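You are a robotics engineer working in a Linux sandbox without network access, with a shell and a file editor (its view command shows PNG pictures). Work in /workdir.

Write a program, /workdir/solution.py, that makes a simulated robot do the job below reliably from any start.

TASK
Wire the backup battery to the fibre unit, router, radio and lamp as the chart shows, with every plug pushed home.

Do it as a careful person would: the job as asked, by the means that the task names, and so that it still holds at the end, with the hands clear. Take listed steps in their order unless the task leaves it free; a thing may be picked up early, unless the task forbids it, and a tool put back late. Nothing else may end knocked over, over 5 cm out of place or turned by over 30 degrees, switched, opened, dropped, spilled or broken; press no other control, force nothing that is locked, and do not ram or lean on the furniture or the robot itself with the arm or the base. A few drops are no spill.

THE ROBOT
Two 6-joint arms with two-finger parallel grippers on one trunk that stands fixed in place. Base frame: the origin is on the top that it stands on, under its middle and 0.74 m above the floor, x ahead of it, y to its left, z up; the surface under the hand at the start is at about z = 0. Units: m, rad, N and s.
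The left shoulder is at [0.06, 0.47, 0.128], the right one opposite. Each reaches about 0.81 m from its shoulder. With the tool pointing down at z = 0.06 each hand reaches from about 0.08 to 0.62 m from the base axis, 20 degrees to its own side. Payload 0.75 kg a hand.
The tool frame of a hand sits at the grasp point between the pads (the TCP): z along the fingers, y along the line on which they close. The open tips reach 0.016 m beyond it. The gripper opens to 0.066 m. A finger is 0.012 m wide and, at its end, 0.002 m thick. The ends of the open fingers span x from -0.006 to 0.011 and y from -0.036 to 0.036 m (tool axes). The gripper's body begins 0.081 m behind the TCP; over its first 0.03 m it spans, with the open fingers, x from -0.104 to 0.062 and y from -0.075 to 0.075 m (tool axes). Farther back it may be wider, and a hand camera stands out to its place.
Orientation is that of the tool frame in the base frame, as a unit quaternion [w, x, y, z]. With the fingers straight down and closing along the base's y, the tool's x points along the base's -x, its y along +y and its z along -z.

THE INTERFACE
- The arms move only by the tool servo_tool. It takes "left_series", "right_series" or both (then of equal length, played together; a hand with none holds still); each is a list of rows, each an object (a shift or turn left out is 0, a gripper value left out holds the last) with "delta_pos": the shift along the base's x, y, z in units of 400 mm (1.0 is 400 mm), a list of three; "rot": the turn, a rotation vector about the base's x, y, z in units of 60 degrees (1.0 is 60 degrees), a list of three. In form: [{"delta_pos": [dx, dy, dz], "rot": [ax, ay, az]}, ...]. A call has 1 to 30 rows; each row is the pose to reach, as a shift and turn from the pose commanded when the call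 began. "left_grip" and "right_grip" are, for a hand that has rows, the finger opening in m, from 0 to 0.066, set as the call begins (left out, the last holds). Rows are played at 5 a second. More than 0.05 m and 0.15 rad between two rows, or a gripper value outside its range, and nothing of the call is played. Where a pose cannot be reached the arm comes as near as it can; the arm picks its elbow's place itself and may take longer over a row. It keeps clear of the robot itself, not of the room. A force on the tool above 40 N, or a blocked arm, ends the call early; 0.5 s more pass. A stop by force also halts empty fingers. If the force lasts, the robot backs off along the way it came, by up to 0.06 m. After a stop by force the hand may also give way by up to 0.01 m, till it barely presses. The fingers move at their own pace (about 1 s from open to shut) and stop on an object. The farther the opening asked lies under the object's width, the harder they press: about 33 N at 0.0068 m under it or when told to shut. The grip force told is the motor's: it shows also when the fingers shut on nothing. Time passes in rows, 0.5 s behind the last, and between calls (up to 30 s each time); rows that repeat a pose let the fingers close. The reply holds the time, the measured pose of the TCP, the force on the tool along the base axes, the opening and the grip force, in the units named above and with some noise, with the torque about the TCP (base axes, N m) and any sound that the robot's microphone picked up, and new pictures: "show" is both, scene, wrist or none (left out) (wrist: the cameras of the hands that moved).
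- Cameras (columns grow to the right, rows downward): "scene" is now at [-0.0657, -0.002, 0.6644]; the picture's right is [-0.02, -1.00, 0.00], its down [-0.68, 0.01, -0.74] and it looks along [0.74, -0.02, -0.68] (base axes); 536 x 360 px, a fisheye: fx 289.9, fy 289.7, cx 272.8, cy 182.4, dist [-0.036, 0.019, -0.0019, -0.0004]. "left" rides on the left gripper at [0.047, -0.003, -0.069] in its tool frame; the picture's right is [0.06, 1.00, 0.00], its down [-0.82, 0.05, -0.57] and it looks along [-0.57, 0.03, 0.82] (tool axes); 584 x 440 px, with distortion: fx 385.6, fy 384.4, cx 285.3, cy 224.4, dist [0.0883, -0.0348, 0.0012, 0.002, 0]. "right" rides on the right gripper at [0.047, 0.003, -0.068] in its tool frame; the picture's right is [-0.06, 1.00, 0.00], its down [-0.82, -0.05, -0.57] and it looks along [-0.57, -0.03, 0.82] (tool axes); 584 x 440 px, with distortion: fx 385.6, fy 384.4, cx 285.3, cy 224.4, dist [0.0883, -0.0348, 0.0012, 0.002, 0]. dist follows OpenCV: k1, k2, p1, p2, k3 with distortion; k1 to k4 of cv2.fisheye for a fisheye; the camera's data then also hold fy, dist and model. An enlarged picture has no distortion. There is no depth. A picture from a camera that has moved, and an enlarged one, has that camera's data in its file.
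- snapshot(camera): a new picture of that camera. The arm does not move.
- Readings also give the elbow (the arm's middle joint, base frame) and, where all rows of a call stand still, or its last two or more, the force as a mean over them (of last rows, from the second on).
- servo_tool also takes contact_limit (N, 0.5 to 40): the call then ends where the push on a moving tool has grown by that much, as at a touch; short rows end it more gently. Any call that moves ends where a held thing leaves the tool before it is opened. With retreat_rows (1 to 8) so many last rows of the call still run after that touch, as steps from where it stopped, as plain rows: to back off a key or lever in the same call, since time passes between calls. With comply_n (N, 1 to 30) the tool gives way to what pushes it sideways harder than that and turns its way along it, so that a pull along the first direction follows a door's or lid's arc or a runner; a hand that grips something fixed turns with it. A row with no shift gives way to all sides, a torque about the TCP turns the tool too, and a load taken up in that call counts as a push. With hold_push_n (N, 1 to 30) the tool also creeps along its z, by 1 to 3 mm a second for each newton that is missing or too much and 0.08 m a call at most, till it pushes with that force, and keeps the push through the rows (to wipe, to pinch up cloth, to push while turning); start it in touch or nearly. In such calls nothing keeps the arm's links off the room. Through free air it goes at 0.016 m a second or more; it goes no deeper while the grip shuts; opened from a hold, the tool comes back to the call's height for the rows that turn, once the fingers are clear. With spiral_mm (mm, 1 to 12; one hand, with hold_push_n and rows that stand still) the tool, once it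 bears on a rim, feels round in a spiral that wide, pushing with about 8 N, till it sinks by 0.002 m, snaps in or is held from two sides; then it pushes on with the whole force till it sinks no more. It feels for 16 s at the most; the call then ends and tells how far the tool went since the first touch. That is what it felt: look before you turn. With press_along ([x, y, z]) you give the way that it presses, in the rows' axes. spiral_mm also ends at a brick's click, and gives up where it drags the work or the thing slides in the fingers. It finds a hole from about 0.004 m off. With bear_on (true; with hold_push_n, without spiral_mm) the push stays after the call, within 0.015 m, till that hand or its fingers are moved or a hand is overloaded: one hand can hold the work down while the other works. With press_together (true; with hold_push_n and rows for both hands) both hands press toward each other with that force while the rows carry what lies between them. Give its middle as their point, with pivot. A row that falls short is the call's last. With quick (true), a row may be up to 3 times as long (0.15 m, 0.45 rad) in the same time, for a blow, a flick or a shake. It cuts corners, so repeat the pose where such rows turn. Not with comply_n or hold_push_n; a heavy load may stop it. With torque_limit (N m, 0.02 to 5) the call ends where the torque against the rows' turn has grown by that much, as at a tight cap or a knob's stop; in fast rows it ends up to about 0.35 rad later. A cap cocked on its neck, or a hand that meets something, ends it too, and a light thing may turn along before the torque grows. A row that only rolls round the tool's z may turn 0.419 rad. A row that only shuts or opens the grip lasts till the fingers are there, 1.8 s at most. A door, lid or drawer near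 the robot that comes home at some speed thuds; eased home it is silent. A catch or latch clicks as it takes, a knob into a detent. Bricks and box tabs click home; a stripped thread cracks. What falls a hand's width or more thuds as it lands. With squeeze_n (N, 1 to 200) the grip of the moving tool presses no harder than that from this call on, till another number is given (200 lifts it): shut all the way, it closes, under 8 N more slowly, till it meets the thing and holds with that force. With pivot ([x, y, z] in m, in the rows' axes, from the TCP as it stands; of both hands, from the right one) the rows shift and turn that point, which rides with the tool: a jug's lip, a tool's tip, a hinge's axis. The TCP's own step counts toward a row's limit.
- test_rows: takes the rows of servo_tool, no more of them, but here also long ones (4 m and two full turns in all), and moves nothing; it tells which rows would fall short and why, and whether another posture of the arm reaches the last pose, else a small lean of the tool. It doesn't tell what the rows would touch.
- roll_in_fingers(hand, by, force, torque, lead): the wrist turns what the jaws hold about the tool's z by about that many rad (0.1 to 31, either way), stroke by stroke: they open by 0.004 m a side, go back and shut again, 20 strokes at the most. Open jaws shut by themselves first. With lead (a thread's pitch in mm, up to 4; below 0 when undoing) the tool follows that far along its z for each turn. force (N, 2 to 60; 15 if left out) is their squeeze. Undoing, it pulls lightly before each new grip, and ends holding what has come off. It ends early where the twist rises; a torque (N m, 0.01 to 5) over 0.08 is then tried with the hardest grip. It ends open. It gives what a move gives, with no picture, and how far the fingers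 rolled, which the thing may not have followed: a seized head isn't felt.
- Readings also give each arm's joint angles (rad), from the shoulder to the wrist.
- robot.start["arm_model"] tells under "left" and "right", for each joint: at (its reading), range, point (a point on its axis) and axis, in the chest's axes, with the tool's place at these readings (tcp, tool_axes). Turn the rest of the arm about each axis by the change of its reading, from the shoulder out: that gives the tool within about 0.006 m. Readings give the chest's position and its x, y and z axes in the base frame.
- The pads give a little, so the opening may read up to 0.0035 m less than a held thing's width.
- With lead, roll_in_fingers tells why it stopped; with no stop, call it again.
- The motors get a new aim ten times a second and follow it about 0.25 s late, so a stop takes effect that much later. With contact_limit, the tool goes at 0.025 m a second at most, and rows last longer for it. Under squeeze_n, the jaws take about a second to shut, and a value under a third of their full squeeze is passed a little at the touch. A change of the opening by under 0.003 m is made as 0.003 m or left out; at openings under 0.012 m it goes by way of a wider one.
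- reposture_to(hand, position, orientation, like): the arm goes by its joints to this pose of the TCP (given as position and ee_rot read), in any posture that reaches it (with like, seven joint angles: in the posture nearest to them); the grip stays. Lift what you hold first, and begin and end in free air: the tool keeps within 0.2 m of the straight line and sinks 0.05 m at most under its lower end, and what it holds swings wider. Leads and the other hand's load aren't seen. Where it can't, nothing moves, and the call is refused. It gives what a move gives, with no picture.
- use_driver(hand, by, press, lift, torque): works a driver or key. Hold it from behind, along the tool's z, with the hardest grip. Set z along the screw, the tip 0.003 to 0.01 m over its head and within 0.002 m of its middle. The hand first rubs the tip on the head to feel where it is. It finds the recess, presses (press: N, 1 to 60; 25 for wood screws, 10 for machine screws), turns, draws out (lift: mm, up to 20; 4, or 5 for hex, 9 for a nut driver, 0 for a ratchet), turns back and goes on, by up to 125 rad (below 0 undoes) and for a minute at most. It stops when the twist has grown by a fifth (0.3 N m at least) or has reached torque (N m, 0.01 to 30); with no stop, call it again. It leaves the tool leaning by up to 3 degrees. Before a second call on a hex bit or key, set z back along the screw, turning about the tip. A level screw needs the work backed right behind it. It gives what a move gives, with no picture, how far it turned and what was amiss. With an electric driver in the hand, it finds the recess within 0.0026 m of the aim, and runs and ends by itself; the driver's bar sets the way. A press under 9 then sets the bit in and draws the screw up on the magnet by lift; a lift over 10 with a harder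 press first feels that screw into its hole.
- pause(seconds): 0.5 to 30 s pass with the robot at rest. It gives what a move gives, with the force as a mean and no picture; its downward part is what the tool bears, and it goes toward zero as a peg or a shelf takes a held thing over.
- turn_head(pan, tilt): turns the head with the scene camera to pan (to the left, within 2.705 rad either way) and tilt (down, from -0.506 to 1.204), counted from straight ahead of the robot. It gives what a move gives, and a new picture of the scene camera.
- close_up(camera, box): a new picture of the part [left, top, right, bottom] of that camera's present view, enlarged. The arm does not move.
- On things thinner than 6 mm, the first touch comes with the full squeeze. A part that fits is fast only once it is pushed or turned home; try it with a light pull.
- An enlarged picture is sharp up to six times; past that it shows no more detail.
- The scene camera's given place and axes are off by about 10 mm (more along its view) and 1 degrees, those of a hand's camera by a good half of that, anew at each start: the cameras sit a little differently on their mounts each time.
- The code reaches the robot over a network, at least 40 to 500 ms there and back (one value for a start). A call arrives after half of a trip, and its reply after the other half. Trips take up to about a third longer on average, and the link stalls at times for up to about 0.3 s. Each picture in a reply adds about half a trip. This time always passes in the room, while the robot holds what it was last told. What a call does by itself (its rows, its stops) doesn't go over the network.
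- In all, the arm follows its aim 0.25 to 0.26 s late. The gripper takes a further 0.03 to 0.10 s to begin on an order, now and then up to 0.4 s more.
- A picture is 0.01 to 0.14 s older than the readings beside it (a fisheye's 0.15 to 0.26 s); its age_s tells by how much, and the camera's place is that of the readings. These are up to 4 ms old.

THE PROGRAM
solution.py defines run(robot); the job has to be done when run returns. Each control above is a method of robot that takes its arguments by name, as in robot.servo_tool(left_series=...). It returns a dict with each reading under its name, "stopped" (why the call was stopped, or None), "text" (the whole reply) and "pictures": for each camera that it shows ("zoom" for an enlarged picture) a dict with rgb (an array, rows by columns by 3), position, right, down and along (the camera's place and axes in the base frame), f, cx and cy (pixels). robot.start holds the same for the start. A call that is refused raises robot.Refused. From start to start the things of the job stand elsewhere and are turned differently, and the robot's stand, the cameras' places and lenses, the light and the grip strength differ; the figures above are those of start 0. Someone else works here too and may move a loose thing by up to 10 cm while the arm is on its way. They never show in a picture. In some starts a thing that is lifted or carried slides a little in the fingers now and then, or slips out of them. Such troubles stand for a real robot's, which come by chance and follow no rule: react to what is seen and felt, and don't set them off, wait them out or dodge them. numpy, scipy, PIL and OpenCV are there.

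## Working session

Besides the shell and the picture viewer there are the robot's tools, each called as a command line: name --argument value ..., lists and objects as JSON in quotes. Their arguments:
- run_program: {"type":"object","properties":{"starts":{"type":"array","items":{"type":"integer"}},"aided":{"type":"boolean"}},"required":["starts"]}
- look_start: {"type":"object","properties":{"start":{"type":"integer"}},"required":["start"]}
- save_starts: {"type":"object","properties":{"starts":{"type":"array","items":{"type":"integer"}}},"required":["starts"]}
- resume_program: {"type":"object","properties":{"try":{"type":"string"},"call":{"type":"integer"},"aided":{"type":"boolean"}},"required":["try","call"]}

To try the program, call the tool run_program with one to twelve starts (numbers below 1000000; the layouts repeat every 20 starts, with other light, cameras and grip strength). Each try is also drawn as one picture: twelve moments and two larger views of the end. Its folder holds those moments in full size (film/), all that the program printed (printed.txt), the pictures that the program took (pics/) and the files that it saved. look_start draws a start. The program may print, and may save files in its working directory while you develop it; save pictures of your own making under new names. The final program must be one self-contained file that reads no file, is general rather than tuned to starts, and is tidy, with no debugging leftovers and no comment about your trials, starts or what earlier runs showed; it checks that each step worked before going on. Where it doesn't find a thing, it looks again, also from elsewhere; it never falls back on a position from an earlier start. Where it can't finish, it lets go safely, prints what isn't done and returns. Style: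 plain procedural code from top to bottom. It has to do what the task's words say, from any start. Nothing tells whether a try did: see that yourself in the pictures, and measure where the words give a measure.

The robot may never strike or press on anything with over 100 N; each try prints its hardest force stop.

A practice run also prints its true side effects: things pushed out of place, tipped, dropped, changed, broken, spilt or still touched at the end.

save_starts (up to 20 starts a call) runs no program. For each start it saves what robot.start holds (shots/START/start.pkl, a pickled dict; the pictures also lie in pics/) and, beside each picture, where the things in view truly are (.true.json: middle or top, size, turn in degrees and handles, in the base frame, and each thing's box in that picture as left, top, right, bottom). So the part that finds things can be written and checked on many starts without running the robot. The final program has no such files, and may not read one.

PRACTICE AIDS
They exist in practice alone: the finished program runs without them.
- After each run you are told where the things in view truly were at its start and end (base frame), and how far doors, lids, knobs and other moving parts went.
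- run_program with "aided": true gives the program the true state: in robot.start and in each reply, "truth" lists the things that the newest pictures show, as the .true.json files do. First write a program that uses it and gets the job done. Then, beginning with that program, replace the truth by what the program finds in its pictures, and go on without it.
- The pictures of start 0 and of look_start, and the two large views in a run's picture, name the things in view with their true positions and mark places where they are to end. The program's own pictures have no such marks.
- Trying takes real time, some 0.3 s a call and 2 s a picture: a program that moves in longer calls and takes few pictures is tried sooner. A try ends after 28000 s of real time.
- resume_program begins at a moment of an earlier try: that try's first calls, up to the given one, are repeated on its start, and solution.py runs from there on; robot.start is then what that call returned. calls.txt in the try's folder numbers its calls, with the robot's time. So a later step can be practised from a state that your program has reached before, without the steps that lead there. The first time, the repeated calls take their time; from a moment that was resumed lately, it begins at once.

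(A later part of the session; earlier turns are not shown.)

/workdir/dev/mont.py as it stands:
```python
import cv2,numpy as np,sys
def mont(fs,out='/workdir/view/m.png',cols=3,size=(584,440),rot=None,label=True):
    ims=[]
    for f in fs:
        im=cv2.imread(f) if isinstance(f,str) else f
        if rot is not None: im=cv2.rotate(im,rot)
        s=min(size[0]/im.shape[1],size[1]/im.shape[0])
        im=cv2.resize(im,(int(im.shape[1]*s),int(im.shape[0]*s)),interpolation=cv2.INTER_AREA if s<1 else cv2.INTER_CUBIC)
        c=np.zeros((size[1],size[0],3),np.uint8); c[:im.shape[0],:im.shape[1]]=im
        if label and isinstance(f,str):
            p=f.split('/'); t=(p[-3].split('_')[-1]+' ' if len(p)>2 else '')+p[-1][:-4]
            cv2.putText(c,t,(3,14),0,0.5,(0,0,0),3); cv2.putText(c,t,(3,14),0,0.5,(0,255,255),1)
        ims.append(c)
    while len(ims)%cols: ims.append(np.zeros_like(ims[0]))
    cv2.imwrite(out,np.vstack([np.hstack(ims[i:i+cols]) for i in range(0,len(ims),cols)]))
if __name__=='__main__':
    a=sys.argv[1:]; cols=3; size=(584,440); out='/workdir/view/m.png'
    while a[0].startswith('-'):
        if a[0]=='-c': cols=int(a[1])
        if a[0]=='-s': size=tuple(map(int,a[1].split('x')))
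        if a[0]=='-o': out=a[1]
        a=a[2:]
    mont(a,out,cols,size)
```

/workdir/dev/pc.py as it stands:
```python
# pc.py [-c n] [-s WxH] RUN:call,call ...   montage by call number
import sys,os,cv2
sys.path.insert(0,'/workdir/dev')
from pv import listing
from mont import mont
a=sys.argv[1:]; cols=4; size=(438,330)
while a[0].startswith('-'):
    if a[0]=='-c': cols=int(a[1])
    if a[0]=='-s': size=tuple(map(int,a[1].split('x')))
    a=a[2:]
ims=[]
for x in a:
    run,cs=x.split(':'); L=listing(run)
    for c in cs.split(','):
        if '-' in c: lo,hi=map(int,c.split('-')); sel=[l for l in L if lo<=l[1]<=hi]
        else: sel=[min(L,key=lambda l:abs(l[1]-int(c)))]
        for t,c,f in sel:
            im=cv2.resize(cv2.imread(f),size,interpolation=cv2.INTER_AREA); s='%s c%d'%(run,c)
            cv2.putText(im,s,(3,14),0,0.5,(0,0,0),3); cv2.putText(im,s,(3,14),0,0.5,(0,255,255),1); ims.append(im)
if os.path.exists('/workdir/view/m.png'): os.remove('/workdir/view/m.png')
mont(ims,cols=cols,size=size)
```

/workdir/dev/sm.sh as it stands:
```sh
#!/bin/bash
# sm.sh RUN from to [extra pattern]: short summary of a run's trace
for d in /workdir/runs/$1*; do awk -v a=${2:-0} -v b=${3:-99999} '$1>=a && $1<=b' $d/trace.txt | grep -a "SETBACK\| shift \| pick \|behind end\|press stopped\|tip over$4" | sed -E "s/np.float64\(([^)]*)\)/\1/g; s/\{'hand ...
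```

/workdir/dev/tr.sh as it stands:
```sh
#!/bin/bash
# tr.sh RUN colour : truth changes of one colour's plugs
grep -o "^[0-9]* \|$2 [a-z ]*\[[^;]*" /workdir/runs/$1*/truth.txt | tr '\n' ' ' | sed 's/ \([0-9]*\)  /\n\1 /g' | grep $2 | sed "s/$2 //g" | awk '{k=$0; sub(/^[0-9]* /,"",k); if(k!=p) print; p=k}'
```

run_program --starts '[80,81,82,83,84,85,86,87,88,89]' --aided true

```text
start 80: the program ran to its end; ended at 1347 s after 846 calls; force stops 0; side effects: none; picture: runs/045_start80/film.png
truly, at the start (base frame, m): yellow lead middle [0.447, -0.094, 0.003]; yellow round plug middle [0.478, 0.149, 0.006], turned 7.0 degrees; yellow round plug middle [0.386, -0.333, 0.006], turned 170.0 degrees; blue lead middle [0.4, -0.004, 0.004]; blue round plug middle [0.407, 0.242, 0.006], turned 3.0 degrees; blue round plug middle [0.424, -0.248, 0.006], turned -162.0 degrees; white lead middle [0.516, -0.017, 0.003]; white flat plug middle [0.485, -0.26, 0.005], turned 173.0 degrees; white small flat plug middle [0.548, 0.226, 0.005], turned -7.0 degrees; orange lead middle [0.457, 0.096, 0.003]; orange flat plug middle [0.377, -0.128, 0.005], turned 148.0 degrees
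truly, at the end (base frame, m): yellow lead middle [0.434, -0.218, 0.017]; yellow round plug middle [0.329, -0.37, 0.042], turned 90.0 degrees; blue lead middle [0.454, -0.129, 0.019]; blue round plug middle [0.329, -0.045, 0.042], turned 90.0 degrees; white lead middle [0.425, 0.049, 0.017]; white flat plug middle [0.33, 0.004, 0.042], turned 87.0 degrees; white small flat plug middle [0.331, 0.18, 0.042], turned 91.0 degrees; orange lead middle [0.422, 0.191, 0.015]; orange flat plug middle [0.33, 0.055, 0.042], turned 89.0 degrees; orange round plug middle [0.329, 0.325, 0.042], turned -90.0 degrees
Setback: the orange plug cannot be taken this way
Setback: the fingers do not get down beside the orange plug
Setback: the orange plug sits badly in the fingers
All eight plugs are home.

start 81: the program ran to its end; ended at 93 s after 47 calls; force stops 0; side effects: none; picture: runs/045_start81/film.png
truly, at the start (base frame, m): yellow lead middle [0.362, 0.115, 0.003]; yellow round plug middle [0.373, 0.361, 0.006], turned -2.0 degrees; yellow round plug middle [0.352, -0.13, 0.006], turned 178.0 degrees; blue lead middle [0.425, 0.135, 0.003]; blue round plug middle [0.458, 0.378, 0.006], turned -8.0 degrees; blue round plug middle [0.391, -0.109, 0.006], turned 172.0 degrees; white lead middle [0.482, 0.179, 0.003]; white flat plug middle [0.423, -0.055, 0.005], turned 164.0 degrees; white small flat plug middle [0.516, 0.419, 0.005], turned -9.0 degrees; orange lead middle [0.442, -0.065, 0.004]; orange flat plug middle [0.477, -0.303, 0.005], turned -179.0 degrees; orange round plug middle [0.367, 0.168, 0.006], turned 20.0 degrees
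truly, at the end (base frame, m): yellow lead middle [0.362, 0.115, 0.003]; yellow round plug middle [0.352, -0.13, 0.006], turned 178.0 degrees; blue lead middle [0.425, 0.135, 0.003]; blue round plug middle [0.458, 0.378, 0.006], turned -8.0 degrees; blue round plug middle [0.391, -0.109, 0.006], turned 172.0 degrees; white lead middle [0.482, 0.179, 0.003]; white flat plug middle [0.423, -0.055, 0.005], turned 164.0 degrees; white small flat plug middle [0.516, 0.419, 0.005], turned -9.0 degrees; orange lead middle [0.442, -0.065, 0.004]; orange flat plug middle [0.477, -0.303, 0.005], turned -179.0 degrees; orange round plug middle [0.367, 0.168, 0.006], turned 20.0 degrees
Setback: the socket of the radio is not in sight
Setback: the socket of the radio is not in sight
Not done: the plugs of 9 V, 12 V, USB A, USB B, router, fibre unit, radio, lamp

start 82: the program ran to its end; ended at 1677 s after 948 calls; force stops 0; side effects: none; picture: runs/045_start82/film.png
truly, at the start (base frame, m): yellow lead middle [0.389, -0.006, 0.003]; yellow round plug middle [0.445, 0.233, 0.006], turned -14.0 degrees; yellow round plug middle [0.351, -0.249, 0.006], turned 171.0 degrees; blue lead middle [0.4, 0.02, 0.004]; blue round plug middle [0.356, 0.257, 0.006], turned 7.0 degrees; blue round plug middle [0.385, -0.208, 0.006], turned 152.0 degrees; white lead middle [0.56, -0.055, 0.003]; white flat plug middle [0.547, -0.3, 0.005], turned 177.0 degrees; white small flat plug middle [0.573, 0.189, 0.005], turned -3.0 degrees; orange lead middle [0.471, -0.139, 0.003]; orange flat plug middle [0.497, -0.379, 0.005], turned 180.0 degrees; orange round plug middle [0.478, 0.097, 0.006], turned -14.0 degrees
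truly, at the end (base frame, m): yellow lead middle [0.437, -0.268, 0.019]; yellow round plug middle [0.329, -0.42, 0.042], turned 90.0 degrees; blue lead middle [0.451, -0.181, 0.016]; blue round plug middle [0.329, -0.095, 0.042], turned 90.0 degrees; white lead middle [0.399, 0.024, 0.017]; white flat plug middle [0.331, -0.046, 0.043], turned 86.0 degrees; orange lead middle [0.395, 0.093, 0.024]; orange flat plug middle [0.33, 0.005, 0.043], turned 90.0 degrees; orange round plug middle [0.33, 0.274, 0.042], turned 88.0 degrees
Setback: the orange plug cannot be taken this way
Setback: the right arm stopped: stopped in row 15 (right hand): the arm was blocked; the commanded pose is now the measured one
Setback: no loose white plug is in sight
All eight plugs are home.

start 83: the program ran to its end; ended at 1338 s after 780 calls; force stops 2, the hardest at 40 N; side effects: none; picture: runs/045_start83/film.png
truly, at the start (base frame, m): yellow lead middle [0.427, -0.039, 0.003]; yellow round plug middle [0.381, 0.202, 0.006], turned 11.0 degrees; yellow round plug middle [0.477, -0.28, 0.007], turned -169.0 degrees; blue lead middle [0.526, 0.119, 0.003]; blue round plug middle [0.504, -0.124, 0.006], turned 172.0 degrees; white lead middle [0.49, -0.087, 0.002]; white flat plug middle [0.428, -0.321, 0.005], turned 163.0 degrees; white small flat plug middle [0.576, 0.135, 0.005], turned -22.0 degrees; orange lead middle [0.448, 0.103, 0.003]; orange flat plug middle [0.468, -0.141, 0.005], turned -175.0 degrees; orange round plug middle [0.427, 0.348, 0.006], turned 5.0 degrees
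truly, at the end (base frame, m): yellow lead middle [0.436, -0.167, 0.019]; yellow round plug middle [0.33, -0.045, 0.042], turned 88.0 degrees; blue lead middle [0.453, -0.089, 0.019]; blue round plug middle [0.329, 0.005, 0.042], turned 90.0 degrees; blue round plug middle [0.33, -0.175, 0.042], turned 91.0 degrees; white lead middle [0.446, 0.126, 0.018]; white flat plug middle [0.33, 0.054, 0.042], turned 88.0 degrees; white small flat plug middle [0.331, 0.229, 0.042], turned 87.0 degrees; orange lead middle [0.434, 0.218, 0.018]; orange flat plug middle [0.33, 0.105, 0.042], turned 90.0 degrees; orange round plug middle [0.329, 0.375, 0.042], turned 90.0 degrees
Setback: the white plug cannot be taken this way
Setback: the yellow plug cannot be taken this way
All eight plugs are home.

start 84: the program ran to its end; ended at 1147 s after 743 calls; force stops 1, the hardest at 40 N; side effects: none; picture: runs/045_start84/film.png
truly, at the start (base frame, m): yellow lead middle [0.344, 0.04, 0.004]; yellow round plug middle [0.351, 0.283, 0.006], turned -8.0 degrees; yellow round plug middle [0.315, -0.199, 0.006], turned 165.0 degrees; blue lead middle [0.494, 0.003, 0.003]; blue round plug middle [0.578, 0.229, 0.006], turned -31.0 degrees; blue round plug middle [0.458, -0.24, 0.006], turned 174.0 degrees; white lead middle [0.538, 0.033, 0.003]; white flat plug middle [0.523, -0.201, 0.005], turned 165.0 degrees; white small flat plug middle [0.531, 0.268, 0.005], turned -13.0 degrees; orange lead middle [0.336, 0.113, 0.003]; orange flat plug middle [0.378, -0.128, 0.006], turned -160.0 degrees; orange round plug middle [0.324, 0.356, 0.006], turned -4.0 degrees
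truly, at the end (base frame, m): yellow lead middle [0.387, -0.219, 0.019]; yellow round plug middle [0.28, -0.096, 0.042], turned 89.0 degrees; yellow round plug middle [0.279, -0.37, 0.042], turned 90.0 degrees; blue lead middle [0.399, -0.115, 0.021]; blue round plug middle [0.279, -0.225, 0.042], turned -91.0 degrees; white lead middle [0.4, 0.072, 0.019]; white flat plug middle [0.28, 0.005, 0.042], turned 89.0 degrees; white small flat plug middle [0.281, 0.179, 0.042], turned 89.0 degrees; orange lead middle [0.37, 0.167, 0.017]; orange flat plug middle [0.28, 0.055, 0.042], turned 89.0 degrees; orange round plug middle [0.279, 0.325, 0.042], turned 91.0 degrees
Setback: the white plug cannot be taken this way
Setback: the fingers missed the white plug
All eight plugs are home.

start 85: the program ran to its end; ended at 1326 s after 914 calls; force stops 3, the hardest at 40 N; side effects: none; picture: runs/045_start85/film.png
truly, at the start (base frame, m): yellow lead middle [0.406, -0.082, 0.003]; yellow round plug middle [0.427, 0.163, 0.006], turned -6.0 degrees; yellow round plug middle [0.379, -0.325, 0.006], turned 175.0 degrees; blue lead middle [0.394, -0.098, 0.003]; blue round plug middle [0.341, 0.13, 0.006], turned -3.0 degrees; blue round plug middle [0.441, -0.325, 0.006], turned 173.0 degrees; white lead middle [0.485, 0.011, 0.003]; white flat plug middle [0.498, -0.234, 0.005], turned -177.0 degrees; white small flat plug middle [0.471, 0.254, 0.005], turned 3.0 degrees; orange lead middle [0.36, 0.006, 0.003]; orange flat plug middle [0.332, -0.239, 0.005], turned 176.0 degrees; orange round plug middle [0.361, 0.252, 0.006], turned 10.0 degrees
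truly, at the end (base frame, m): yellow lead middle [0.441, -0.285, 0.019]; yellow round plug middle [0.329, -0.145, 0.042], turned 89.0 degrees; yellow round plug middle [0.329, -0.42, 0.042], turned 90.0 degrees; blue lead middle [0.453, -0.19, 0.019]; blue round plug middle [0.329, -0.095, 0.042], turned 90.0 degrees; blue round plug middle [0.329, -0.274, 0.042], turned 92.0 degrees; white lead middle [0.446, 0.016, 0.019]; white flat plug middle [0.33, -0.045, 0.042], turned 89.0 degrees; white small flat plug middle [0.331, 0.13, 0.043], turned 90.0 degrees; orange lead middle [0.433, 0.12, 0.018]; orange flat plug middle [0.33, 0.005, 0.043], turned 91.0 degrees; orange round plug middle [0.329, 0.275, 0.042], turned 91.0 degrees
Setback: the yellow plug cannot be taken this way
All eight plugs are home.

start 86: the program ran to its end; ended at 2637 s after 1493 calls; force stops 5, the hardest at 40 N; side effects: none; picture: runs/045_start86/film.png
truly, at the start (base frame, m): yellow lead middle [0.392, -0.022, 0.003]; yellow round plug middle [0.417, 0.222, 0.007], turned -1.0 degrees; yellow round plug middle [0.364, -0.267, 0.006], turned 174.0 degrees; blue lead middle [0.468, -0.048, 0.003]; blue round plug middle [0.494, 0.196, 0.006], turned -6.0 degrees; blue round plug middle [0.442, -0.293, 0.006], turned 174.0 degrees; white lead middle [0.55, 0.086, 0.003]; white flat plug middle [0.565, -0.159, 0.005], turned -176.0 degrees; white small flat plug middle [0.536, 0.33, 0.005], turned 4.0 degrees; orange lead middle [0.414, 0.138, 0.003]; orange flat plug middle [0.444, -0.105, 0.005], turned -173.0 degrees; orange round plug middle [0.384, 0.382, 0.006], turned 7.0 degrees
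truly, at the end (base frame, m): yellow lead middle [0.434, -0.173, 0.017]; yellow round plug middle [0.33, -0.045, 0.043], turned 91.0 degrees; blue lead middle [0.405, -0.023, 0.019]; blue round plug middle [0.33, 0.004, 0.042], turned 86.0 degrees; blue round plug middle [0.33, -0.175, 0.042], turned 91.0 degrees; white lead middle [0.442, 0.167, 0.03]; white flat plug middle [0.331, 0.056, 0.043], turned 94.0 degrees; orange lead middle [0.418, 0.209, 0.019]; orange flat plug middle [0.33, 0.105, 0.043], turned 90.0 degrees
Setback: the orange plug cannot be taken this way
Setback: the socket of the USB B is not in sight
Setback: the orange plug cannot be taken this way
Setback: the fingers missed the orange plug
Setback: the yellow plug cannot be taken this way
Setback: the right arm stopped: stopped in row 6 (right hand): the force on the tool passed its limit at 40 N (the readings are from after the stop); the commanded pose is now the measured one
Setback: the right arm stopped: stopped in row 12 (right hand): the force on the tool passed its limit at 40 N (the readings are from after the stop); the commanded pose is now the measured one
Setback: the left arm stopped: stopped in row 4 (left hand): the held thing left the tool; the commanded pose is now the measured one
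Setback: the orange plug cannot be taken this way
Setback: the fingers missed the orange plug
Setback: the right arm stopped: stopped in row 14 (right hand): the force on the tool passed its limit at 40 N (the readings are from after the stop); the commanded pose is now the measured one
Setback: the left arm stopped: stopped in row 13 (left hand): the arm was blocked; the commanded pose is now the measured one
Setback: the left arm stopped: stopped in row 22 (left hand): the arm was blocked; the commanded pose is now the measured one
Setback: the left arm stopped: stopped in row 10 (left hand): the arm was blocked (hand on something outside); the commanded pose is now the measured one
Setback: the left arm stopped: stopped in row 10 (left hand): the arm was blocked (hand on something outside); the commanded pose is now the measured one
Setback: the orange plug cannot be taken this way
Not done: the plugs of fibre unit, router, 9 V, 12 V, USB A, USB B, radio, lamp

start 87: the program ran to its end; ended at 1194 s after 737 calls; force stops 0; side effects: none; picture: runs/045_start87/film.png
truly, at the start (base frame, m): yellow lead middle [0.418, -0.036, 0.003]; yellow round plug middle [0.376, 0.207, 0.006], turned 13.0 degrees; yellow round plug middle [0.455, -0.279, 0.006], turned -171.0 degrees; blue lead middle [0.478, 0.003, 0.003]; blue round plug middle [0.387, 0.231, 0.006], turned 31.0 degrees; blue round plug middle [0.54, -0.235, 0.006], turned -166.0 degrees; white lead middle [0.562, 0.078, 0.003]; white flat plug middle [0.559, -0.167, 0.005], turned 179.0 degrees; white small flat plug middle [0.566, 0.323, 0.005], turned -1.0 degrees; orange lead middle [0.452, 0.184, 0.003]; orange flat plug middle [0.496, -0.058, 0.006], turned -169.0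 degrees; orange round plug middle [0.405, 0.426, 0.006], turned 11.0 degrees
truly, at the end (base frame, m): yellow lead middle [0.436, -0.166, 0.018]; yellow round plug middle [0.329, -0.045, 0.042], turned 89.0 degrees; blue lead middle [0.453, -0.085, 0.018]; blue round plug middle [0.329, 0.005, 0.042], turned 90.0 degrees; blue round plug middle [0.329, -0.175, 0.042], turned 89.0 degrees; white lead middle [0.443, 0.111, 0.021]; white small flat plug middle [0.331, 0.231, 0.042], turned 93.0 degrees; orange lead middle [0.429, 0.214, 0.017]; orange round plug middle [0.329, 0.375, 0.042], turned 90.0 degrees
All eight plugs are home.

start 88: the program ran to its end; ended at 1214 s after 719 calls; force stops 1, the hardest at 40 N; side effects: none; picture: runs/045_start88/film.png
truly, at the start (base frame, m): yellow lead middle [0.359, -0.054, 0.003]; yellow round plug middle [0.369, 0.192, 0.006], turned -2.0 degrees; yellow round plug middle [0.35, -0.3, 0.006], turned 178.0 degrees; blue lead middle [0.409, -0.092, 0.003]; blue round plug middle [0.426, 0.153, 0.006], turned -4.0 degrees; blue round plug middle [0.392, -0.337, 0.006], turned 176.0 degrees; white lead middle [0.488, -0.021, 0.003]; white flat plug middle [0.534, -0.261, 0.005], turned -168.0 degrees; white small flat plug middle [0.435, 0.216, 0.005], turned 8.0 degrees; orange lead middle [0.497, 0.161, 0.003]; orange flat plug middle [0.422, -0.06, 0.005], turned 155.0 degrees; orange round plug middle [0.489, 0.401, 0.006], turned 9.0 degrees
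truly, at the end (base frame, m): yellow lead middle [0.433, -0.169, 0.018]; yellow round plug middle [0.329, -0.32, 0.042], turned 90.0 degrees; blue lead middle [0.454, -0.089, 0.019]; white lead middle [0.452, 0.141, 0.018]; orange lead middle [0.441, 0.245, 0.023]; orange round plug middle [0.329, 0.375, 0.042], turned -90.0 degrees
Setback: the white plug cannot be taken this way
Setback: the socket of the USB A is not in sight
Setback: the yellow plug cannot be taken this way
All eight plugs are home.

start 89: the program ran to its end; ended at 2436 s after 1295 calls; force stops 3, the hardest at 40 N; side effects: bk orange lead a on the floor; bk orange lead b on the floor; picture: runs/045_start89/film.png
truly, at the start (base frame, m): yellow lead middle [0.358, -0.08, 0.003]; yellow round plug middle [0.368, 0.166, 0.006], turned -2.0 degrees; yellow round plug middle [0.348, -0.325, 0.006], turned 178.0 degrees; blue lead middle [0.393, 0.135, 0.003]; blue round plug middle [0.433, 0.377, 0.006], turned -9.0 degrees; blue round plug middle [0.35, -0.107, 0.006], turned 168.0 degrees; white lead middle [0.463, 0.078, 0.003]; white flat plug middle [0.574, -0.139, 0.005], turned -151.0 degrees; white small flat plug middle [0.393, 0.305, 0.006], turned 13.0 degrees; orange lead middle [0.464, -0.026, 0.003]; orange flat plug middle [0.493, -0.27, 0.005], turned -174.0 degrees; orange round plug middle [0.43, 0.217, 0.006], turned 12.0 degrees
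truly, at the end (base frame, m): yellow lead middle [0.435, -0.167, 0.017]; yellow round plug middle [0.329, -0.045, 0.042], turned 89.0 degrees; yellow round plug middle [0.329, -0.32, 0.042], turned 90.0 degrees; blue lead middle [0.453, -0.091, 0.02]; blue round plug middle [0.329, 0.005, 0.042], turned 90.0 degrees; blue round plug middle [0.33, -0.175, 0.043], turned 92.0 degrees; white lead middle [0.444, 0.123, 0.02]; white flat plug middle [0.33, 0.055, 0.042], turned 92.0 degrees; white small flat plug middle [0.331, 0.231, 0.042], turned 92.0 degrees
Setback: the white plug cannot be taken this way
Setback: no loose orange plug is in sight
Setback: the orange plug cannot be taken this way
Setback: no loose orange plug is in sight
Setback: no loose orange plug is in sight
Setback: the fingers missed the blue plug
Setback: the yellow plug cannot be taken this way
Setback: no loose orange plug is in sight
Setback: no loose orange plug is in sight
Setback: no loose orange plug is in sight
Setback: no loose orange plug is in sight
Setback: no loose orange plug is in sight
Setback: no loose orange plug is in sight
Setback: no loose orange plug is in sight
Setback: no loose orange plug is in sight
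Not done: the plugs of USB B, lamp
```

```bash
cd /workdir; cat runs/045_start81/trace.txt | cut -c1-150; python3 dev/pc.py -c 4 -s 420x316 045_start81:1-47
```

```text
15 36 board 0.4072 [0.315 -0.017 0.044] 0.7052 [0.3152 -0.017 0.046]
17 39  hole 0.001
17 39 socket radio 0.000 [0.3163 0.1826 0.041] [0.025 0.012 0.020]
19 41  hole 0.019
19 41 socket radio 0.000 [0.2967 0.1854 0.024] [0.056 0.008 0.044]
19 41 SETBACK the socket of the radio is not in sight
35 75 board 0.4384 [0.315 -0.017 0.044] 0.7015 [0.3144 -0.018 0.045]
37 78  hole 0.002
37 78 socket radio 0.000 [0.3287 0.1824 0.051] [-0.9075 -0.1308 -0.037]
39 80  hole 0.017
39 80 socket radio 0.000 [0.2959 0.1852 0.024] [-0.3152 0.003 -0.2456]
39 80 SETBACK the socket of the radio is not in sight
```

View /workdir/view/m.png

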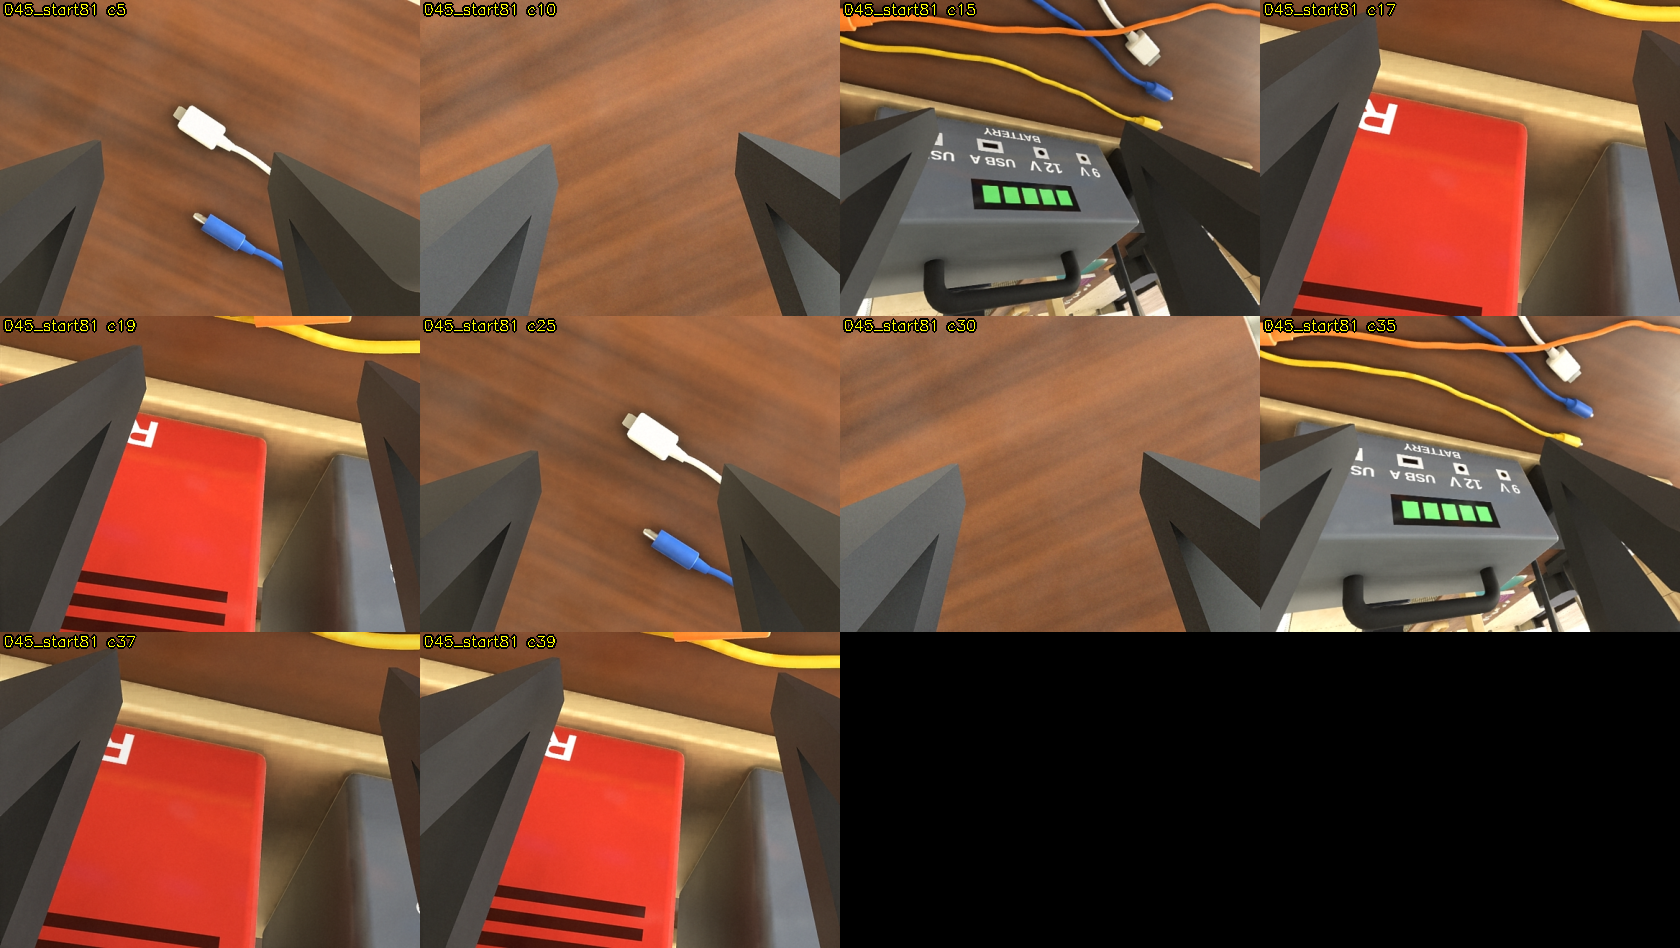

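```bash
cd /workdir && for d in runs/04[345]_*; do echo -n "${d: -2}:"; grep -a " board " $d/trace.txt | awk '{printf " %.2f/%.2f", $4, $8}'; echo -n "; "; done; echo; bash dev/sm.sh 045_start89 0 720 | cut -c1-130 | head -50; bash dev/tr.sh 045_start89 orange | cut -c1-130 | head -60
```

```text
40: 0.55/0.99; 41: 0.50/0.99; 42: 0.31/0.97; 43: 0.60/0.98; 44: 0.24/0.96 0.83/0.99; 45: 0.44/0.98; 46: 0.67/0.99; 47: 0.69/0.99; 48: 0.63/0.98; 49: 0.47/0.99; 60: 0.41/0.97; 61: 0.53/0.99; 62: 0.27/0.99; 63: 0.70/0.98; 64: 0.27/0.88; 65: 0.33/0.99; 66: 0.52/0.99; 67: 0.70/0.99; 68: 0.63/0.99; 69: 0.50/0.99; 80: 0.69/0.98; 81: 0.41/0.71 0.44/0.70; 82: 0.42/0.98; 83: 0.68/0.99; 84: 0.26/0.98; 85: 0.27/0.99; 86: 0.67/0.98; 87: 0.80/0.99; 88: 0.79/0.99; 89: 0.44/0.98; 
45 shift [0.389 0.308 0.007] 101.7 to [0.412 0.449 0.005] -170 l f0 p0 r0
49 pick white small l f0 p0 r10 [0.392 0.304 0.008] 102.2 0.000 [0 0] [0 0]
74 pick white flat l f180 p18 r0 [0.489 0.141 0.009] -79.96 -0.005 [0 54] [0 18]
74 SETBACK the white plug cannot be taken this way
80 shift [0.489 0.141 0.009] -79.96 to [0.427 0.114 0.005] -145 l f0 p0 r0
84 pick white flat l f0 p0 r0 [0.489 0.139 0.003] -80.88 0.008 [0 32] [0 0]
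104 pick white flat l f180 p18 r0 [0.436 0.118 0.009] -148.8 -0.005 [0 0] [0 0]
144 press stopped 17 : the force on the tool passed its limit a
158 shift [0.433 0.416 0.007] 122.2 to [0.442 0.228 0.005] -145 l f0 p0 r0
162 pick white small l f0 p0 r0 [0.434 0.415 0.008] 122.6 0.000 [0 0] [0 0]
182 pick white small l f180 p22 r0 [0.444 0.228 0.009] -145.4 -0.005 [0 0] [0 0]
219 press stopped 14 : the force on the tool passed its limit a
270 SETBACK no loose orange plug is in sight
282 shift [0.497 0.053 0.008] -148.6 to [0.442 0.134 0.005] -145 l f0 p20 r0
286 pick orange flat l f0 p20 r10 [0.490 0.047 0.005] -150.4 0.000 [0 1] [0 1]
306 pick orange flat l f180 p18 r-25 [0.517 0.132 0.012] -157.9 -0.005 [72 18] [11 1]
306 SETBACK the orange plug cannot be taken this way
311 shift [0.517 0.132 0.012] -157.9 to [0.442 0.134 0.005] -120 l f0 p10 r0
315 pick orange flat l f0 p10 r0 [0.513 0.130 0.010] -158 0.008 [0 0] [0 0]
383 SETBACK no loose orange plug is in sight
427 SETBACK no loose orange plug is in sight
435 shift [0.349 -0.110 0.007] -99.02 to [0.412 -0.390 0.006] 170 r f0 p0 r0
439 pick blue round r f0 p0 r-30 [0.350 -0.104 0.005] -100.8 0.008 [2 0] [0 0]
445 SETBACK the fingers missed the blue plug
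454 shift [0.353 -0.107 0.004] -102.2 to [0.412 -0.390 0.006] 170 r f0 p10 r0
458 pick blue round r f0 p10 r-20 [0.350 -0.106 0.005] -102.8 0.008 [1 0] [0 0]
482 pick blue round r f180 p18 r0 [0.462 -0.043 0.006] 120.5 -0.005 [0 0] [0 0]
522 press stopped 17 : the arm was blocked; the commanded pose
536 shift [0.434 -0.394 0.009] -121.7 to [0.427 -0.174 0.006] 145 r f0 p0 r0
540 pick blue round r f0 p0 r0 [0.430 -0.393 0.008] -122.2 0.000 [0 0] [0 0]
560 pick blue round r f180 p18 r0 [0.429 -0.177 0.005] 143.6 -0.005 [0 0] [0 0]
614 shift [0.353 -0.326 0.006] -90.4 to [0.412 -0.470 0.006] 170 r f0 p0 r0
618 pick yellow round r f0 p0 r-20 [0.348 -0.325 0.004] -90.72 0.000 [0 0] [0 0]
640 pick yellow round r f180 p18 r0 [0.419 -0.139 0.005] 127.4 -0.005 [50 11] [15 7]
640 SETBACK the yellow plug cannot be taken this way
645 shift [0.419 -0.139 0.005] 127.4 to [0.427 -0.043 0.006] 145 r f0 p0 r0
649 pick yellow round r f0 p0 r0 [0.417 -0.135 0.007] 127.8 0.008 [0 0] [0 0]
669 pick yellow round r f180 p18 r0 [0.437 -0.047 0.005] 141.2 -0.005 [0 0] [0 0]
712 press stopped 0.000 : the force on the tool passed its limit 
1  flat [0.493, -0.27, 0.005] y-174 t90 h11 round [0.43, 0.217, 0.006] y12 t90 h13
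2 flat [0.493, -0.27, 0.005] y-174 t90 h11 round [0.43, 0.217, 0.006] y12 t90 h13
57 flat [0.489, -0.207, 0.005] y-176 t90 h11 round [0.483, 0.285, 0.006] y11 t90 h16
60 flat [0.489, -0.207, 0.005] y-175 t90 h11 round [0.485, 0.283, 0.006] y7 t90 h17
61 flat [0.489, -0.207, 0.005] y-175 t90 h11 round [0.486, 0.283, 0.006] y8 t90 h17
90 flat [0.489, -0.207, 0.005] y-175 t90 h11 round [0.487, 0.283, 0.006] y10 t90 h17
91 flat [0.489, -0.205, 0.005] y-177 t90 h11 round [0.492, 0.277, 0.01] y-9 t72 h31
92 flat [0.483, -0.103, 0.005] y178 t90 h11 round [0.662, 0.244, -0.009] y-109 t35 h49
93 flat [0.483, -0.102, 0.005] y179 t90 h11 round [0.683, 0.262, -0.052] y-59 t22 h49
94 flat [0.483, -0.102, 0.005] y179 t90 h11 round [0.683, 0.263, -0.051] y-56 t23 h49
95 flat [0.483, -0.102, 0.005] y179 t90 h11 round [0.682, 0.262, -0.053] y-59 t21 h49
111 flat [0.483, -0.102, 0.005] y179 t90 h11 round [0.68, 0.262, -0.055] y-63 t20 h49
113 flat [0.483, -0.099, 0.005] y-178 t90 h11 round [0.68, 0.263, -0.056] y-60 t19 h49
118 flat [0.483, -0.099, 0.005] y-178 t90 h11 round [0.68, 0.265, -0.055] y-53 t20 h49
121 flat [0.483, -0.099, 0.005] y-178 t90 h11 round [0.68, 0.266, -0.054] y-51 t21 h49
123 flat [0.483, -0.099, 0.005] y-178 t90 h11 round [0.68, 0.266, -0.054] y-51 t21 h50
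125 flat [0.483, -0.098, 0.005] y-177 t90 h11 round [0.681, 0.267, -0.054] y-50 t21 h49
127 flat [0.483, -0.097, 0.005] y-176 t90 h11 round [0.68, 0.266, -0.054] y-50 t21 h50
129 flat [0.483, -0.097, 0.005] y-175 t90 h11 round [0.681, 0.267, -0.054] y-48 t21 h49
132 flat [0.483, -0.095, 0.005] y-174 t90 h11 round [0.681, 0.267, -0.054] y-49 t21 h49
138 flat [0.483, -0.094, 0.005] y-173 t90 h11 round [0.681, 0.267, -0.053] y-48 t22 h49
141 flat [0.482, -0.092, 0.005] y-172 t90 h11 round [0.681, 0.267, -0.054] y-49 t22 h49
170 flat [0.48, -0.083, 0.005] y-172 t90 h11 round [0.683, 0.25, -0.079] y-86 t12 h49
171 flat [0.478, -0.059, 0.005] y166 t90 h11 round [0.677, 0.179, -0.188] y-106 t3 h47
172 flat [0.478, -0.059, 0.005] y166 t90 h11 round [0.679, 0.179, -0.188] y-106 t3 h47
191 flat [0.476, -0.044, 0.005] y164 t90 h11 round [0.678, 0.164, -0.21] y-92 t3 h48
192 flat [0.476, -0.041, 0.005] y163 t90 h11 round [0.679, 0.161, -0.215] y-88 t3 h47
193 flat [0.476, -0.037, 0.005] y161 t90 h11 round [0.679, 0.156, -0.222] y-84 t3 h47
194 flat [0.495, 0.039, 0.007] y116 t81 h17 round [0.681, 0.119, -0.317] y-57 t3 h49
195 flat [0.495, 0.039, 0.007] y116 t81 h17 round [0.679, 0.121, -0.317] y-57 t4 h49
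196 flat [0.496, 0.04, 0.007] y117 t81 h17 round [0.68, 0.112, -0.317] y-60 t3 h48
197 flat [0.496, 0.04, 0.007] y117 t81 h17 round [0.677, 0.112, -0.317] y-59 t3 h49
198 flat [0.496, 0.04, 0.007] y117 t81 h17 round [0.675, 0.099, -0.318] y-60 t4 h48
199 flat [0.496, 0.041, 0.007] y119 t81 h17 round [0.677, 0.103, -0.318] y-62 t3 h48
200 flat [0.496, 0.041, 0.007] y119 t81 h17 round [0.677, 0.102, -0.318] y-62 t3 h48
201 flat [0.496, 0.042, 0.007] y120 t81 h17 round [0.677, 0.102, -0.318] y-62 t3 h48
207 flat [0.496, 0.044, 0.008] y121 t81 h17 round [0.677, 0.102, -0.318] y-62 t3 h48
210 flat [0.495, 0.045, 0.008] y121 t81 h18 round [0.677, 0.102, -0.318] y-62 t3 h48
213 flat [0.495, 0.046, 0.008] y121 t81 h18 round [0.677, 0.102, -0.318] y-62 t3 h48
216 flat [0.495, 0.048, 0.008] y121 t80 h18 round [0.677, 0.102, -0.318] y-62 t3 h48
292 flat [0.496, 0.047, 0.009] y118 t84 h19 round [0.677, 0.1, -0.319] y-55 t3 h48
293 flat [0.496, 0.05, 0.041] y119 t84 h19 round [0.677, 0.099, -0.316] y-60 t3 h49
294 flat [0.539, 0.176, 0.051] y121 t93 h14 round [0.67, 0.198, -0.355] y-79 t5 h48
295 flat [0.448, 0.138, 0.023] y126 t90 h12 round [0.683, 0.206, -0.271] y-53 t3 h48
296 flat [0.448, 0.137, 0.009] y126 t90 h11 round [0.682, 0.2, -0.271] y-54 t3 h47
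297 flat [0.46, 0.145, 0.009] y108 t83 h20 round [0.668, 0.193, -0.287] y-48 t5 h48
298 flat [0.46, 0.151, 0.012] y94 t80 h27 round [0.674, 0.195, -0.288] y-29 t3 h47
299 flat [0.46, 0.151, 0.012] y94 t80 h27 round [0.675, 0.196, -0.288] y-29 t3 h47
300 flat [0.517, 0.134, 0.009] y112 t87 h18 round [0.676, 0.18, -0.345] y-38 t4 h48
301 flat [0.517, 0.134, 0.009] y112 t87 h18 round [0.677, 0.182, -0.344] y-37 t3 h48
320 flat [0.519, 0.135, 0.01] y108 t86 h22 round [0.675, 0.179, -0.347] y-27 t3 h47
321 flat [0.52, 0.134, 0.01] y109 t87 h21 round [0.676, 0.181, -0.348] y-25 t3 h47
322 flat [0.52, 0.135, 0.044] y110 t87 h20 round [0.672, 0.176, -0.343] y-32 t3 h47
323 flat [0.525, 0.277, 0.056] y147 t86 h22 round [0.667, 0.278, -0.325] y-60 t4 h48
324 flat [0.451, 0.147, 0.022] y146 t86 h22 round [0.684, 0.283, -0.244] y-48 t3 h49
325 flat [0.451, 0.146, 0.011] y146 t86 h23 round [0.683, 0.27, -0.245] y-48 t4 h48
326 flat [0.758, 0.213, -0.721] y101 t98 h26 round [0.676, 0.174, -0.734] y118 t91 h18
327 flat [0.683, 0.385, -0.735] y133 t91 h11 round [0.679, 0.167, -0.734] y128 t90 h15
1295 flat [0.683, 0.385, -0.735] y133 t91 h11 round [0.679, 0.167, -0.734] y128 t90 h15 
```

```bash
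cd /workdir && python3 dev/pc.py -c 4 -s 420x316 045_start89:66-105; bash dev/tr.sh 045_start89 white | cut -c1-130 | awk '$1<100'
```

```text
1  flat [0.574, -0.139, 0.005] y-151 t90 h11 small flat [0.393, 0.305, 0.006] y13 t88 h12
2 flat [0.574, -0.139, 0.005] y-151 t90 h11 small flat [0.393, 0.305, 0.006] y13 t88 h12
55 flat [0.574, -0.139, 0.005] y-151 t90 h11 small flat [0.393, 0.305, 0.007] y13 t90 h14
56 flat [0.574, -0.139, 0.005] y-151 t90 h11 small flat [0.395, 0.306, 0.045] y13 t91 h12
57 flat [0.497, 0.158, 0.005] y-170 t90 h11 small flat [0.514, 0.632, 0.113] y14 t93 h15
59 flat [0.497, 0.158, 0.005] y-170 t90 h11 small flat [0.514, 0.632, 0.058] y14 t93 h16
60 flat [0.49, 0.142, 0.005] y-169 t90 h11 small flat [0.483, 0.464, 0.038] y101 t95 h15
61 flat [0.49, 0.142, 0.005] y-169 t90 h11 small flat [0.415, 0.452, 0.022] y100 t94 h14
62 flat [0.49, 0.142, 0.005] y-169 t90 h11 small flat [0.414, 0.451, 0.007] y101 t95 h14
63 flat [0.49, 0.142, 0.005] y-169 t90 h11 small flat [0.414, 0.452, 0.005] y106 t90 h11
90 flat [0.492, 0.142, 0.005] y-168 t90 h11 small flat [0.414, 0.452, 0.005] y107 t90 h11
91 flat [0.489, 0.141, 0.041] y-168 t90 h10 small flat [0.414, 0.452, 0.005] y107 t90 h11
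92 flat [0.556, 0.208, 0.055] y128 t86 h13 small flat [0.414, 0.453, 0.005] y109 t90 h11
93 flat [0.435, 0.121, 0.019] y126 t90 h11 small flat [0.414, 0.455, 0.005] y86 t90 h11
94 flat [0.434, 0.121, 0.007] y126 t90 h11 small flat [0.414, 0.455, 0.005] y86 t90 h11
95 flat [0.436, 0.121, 0.006] y122 t89 h11 small flat [0.414, 0.455, 0.005] y86 t90 h11
```

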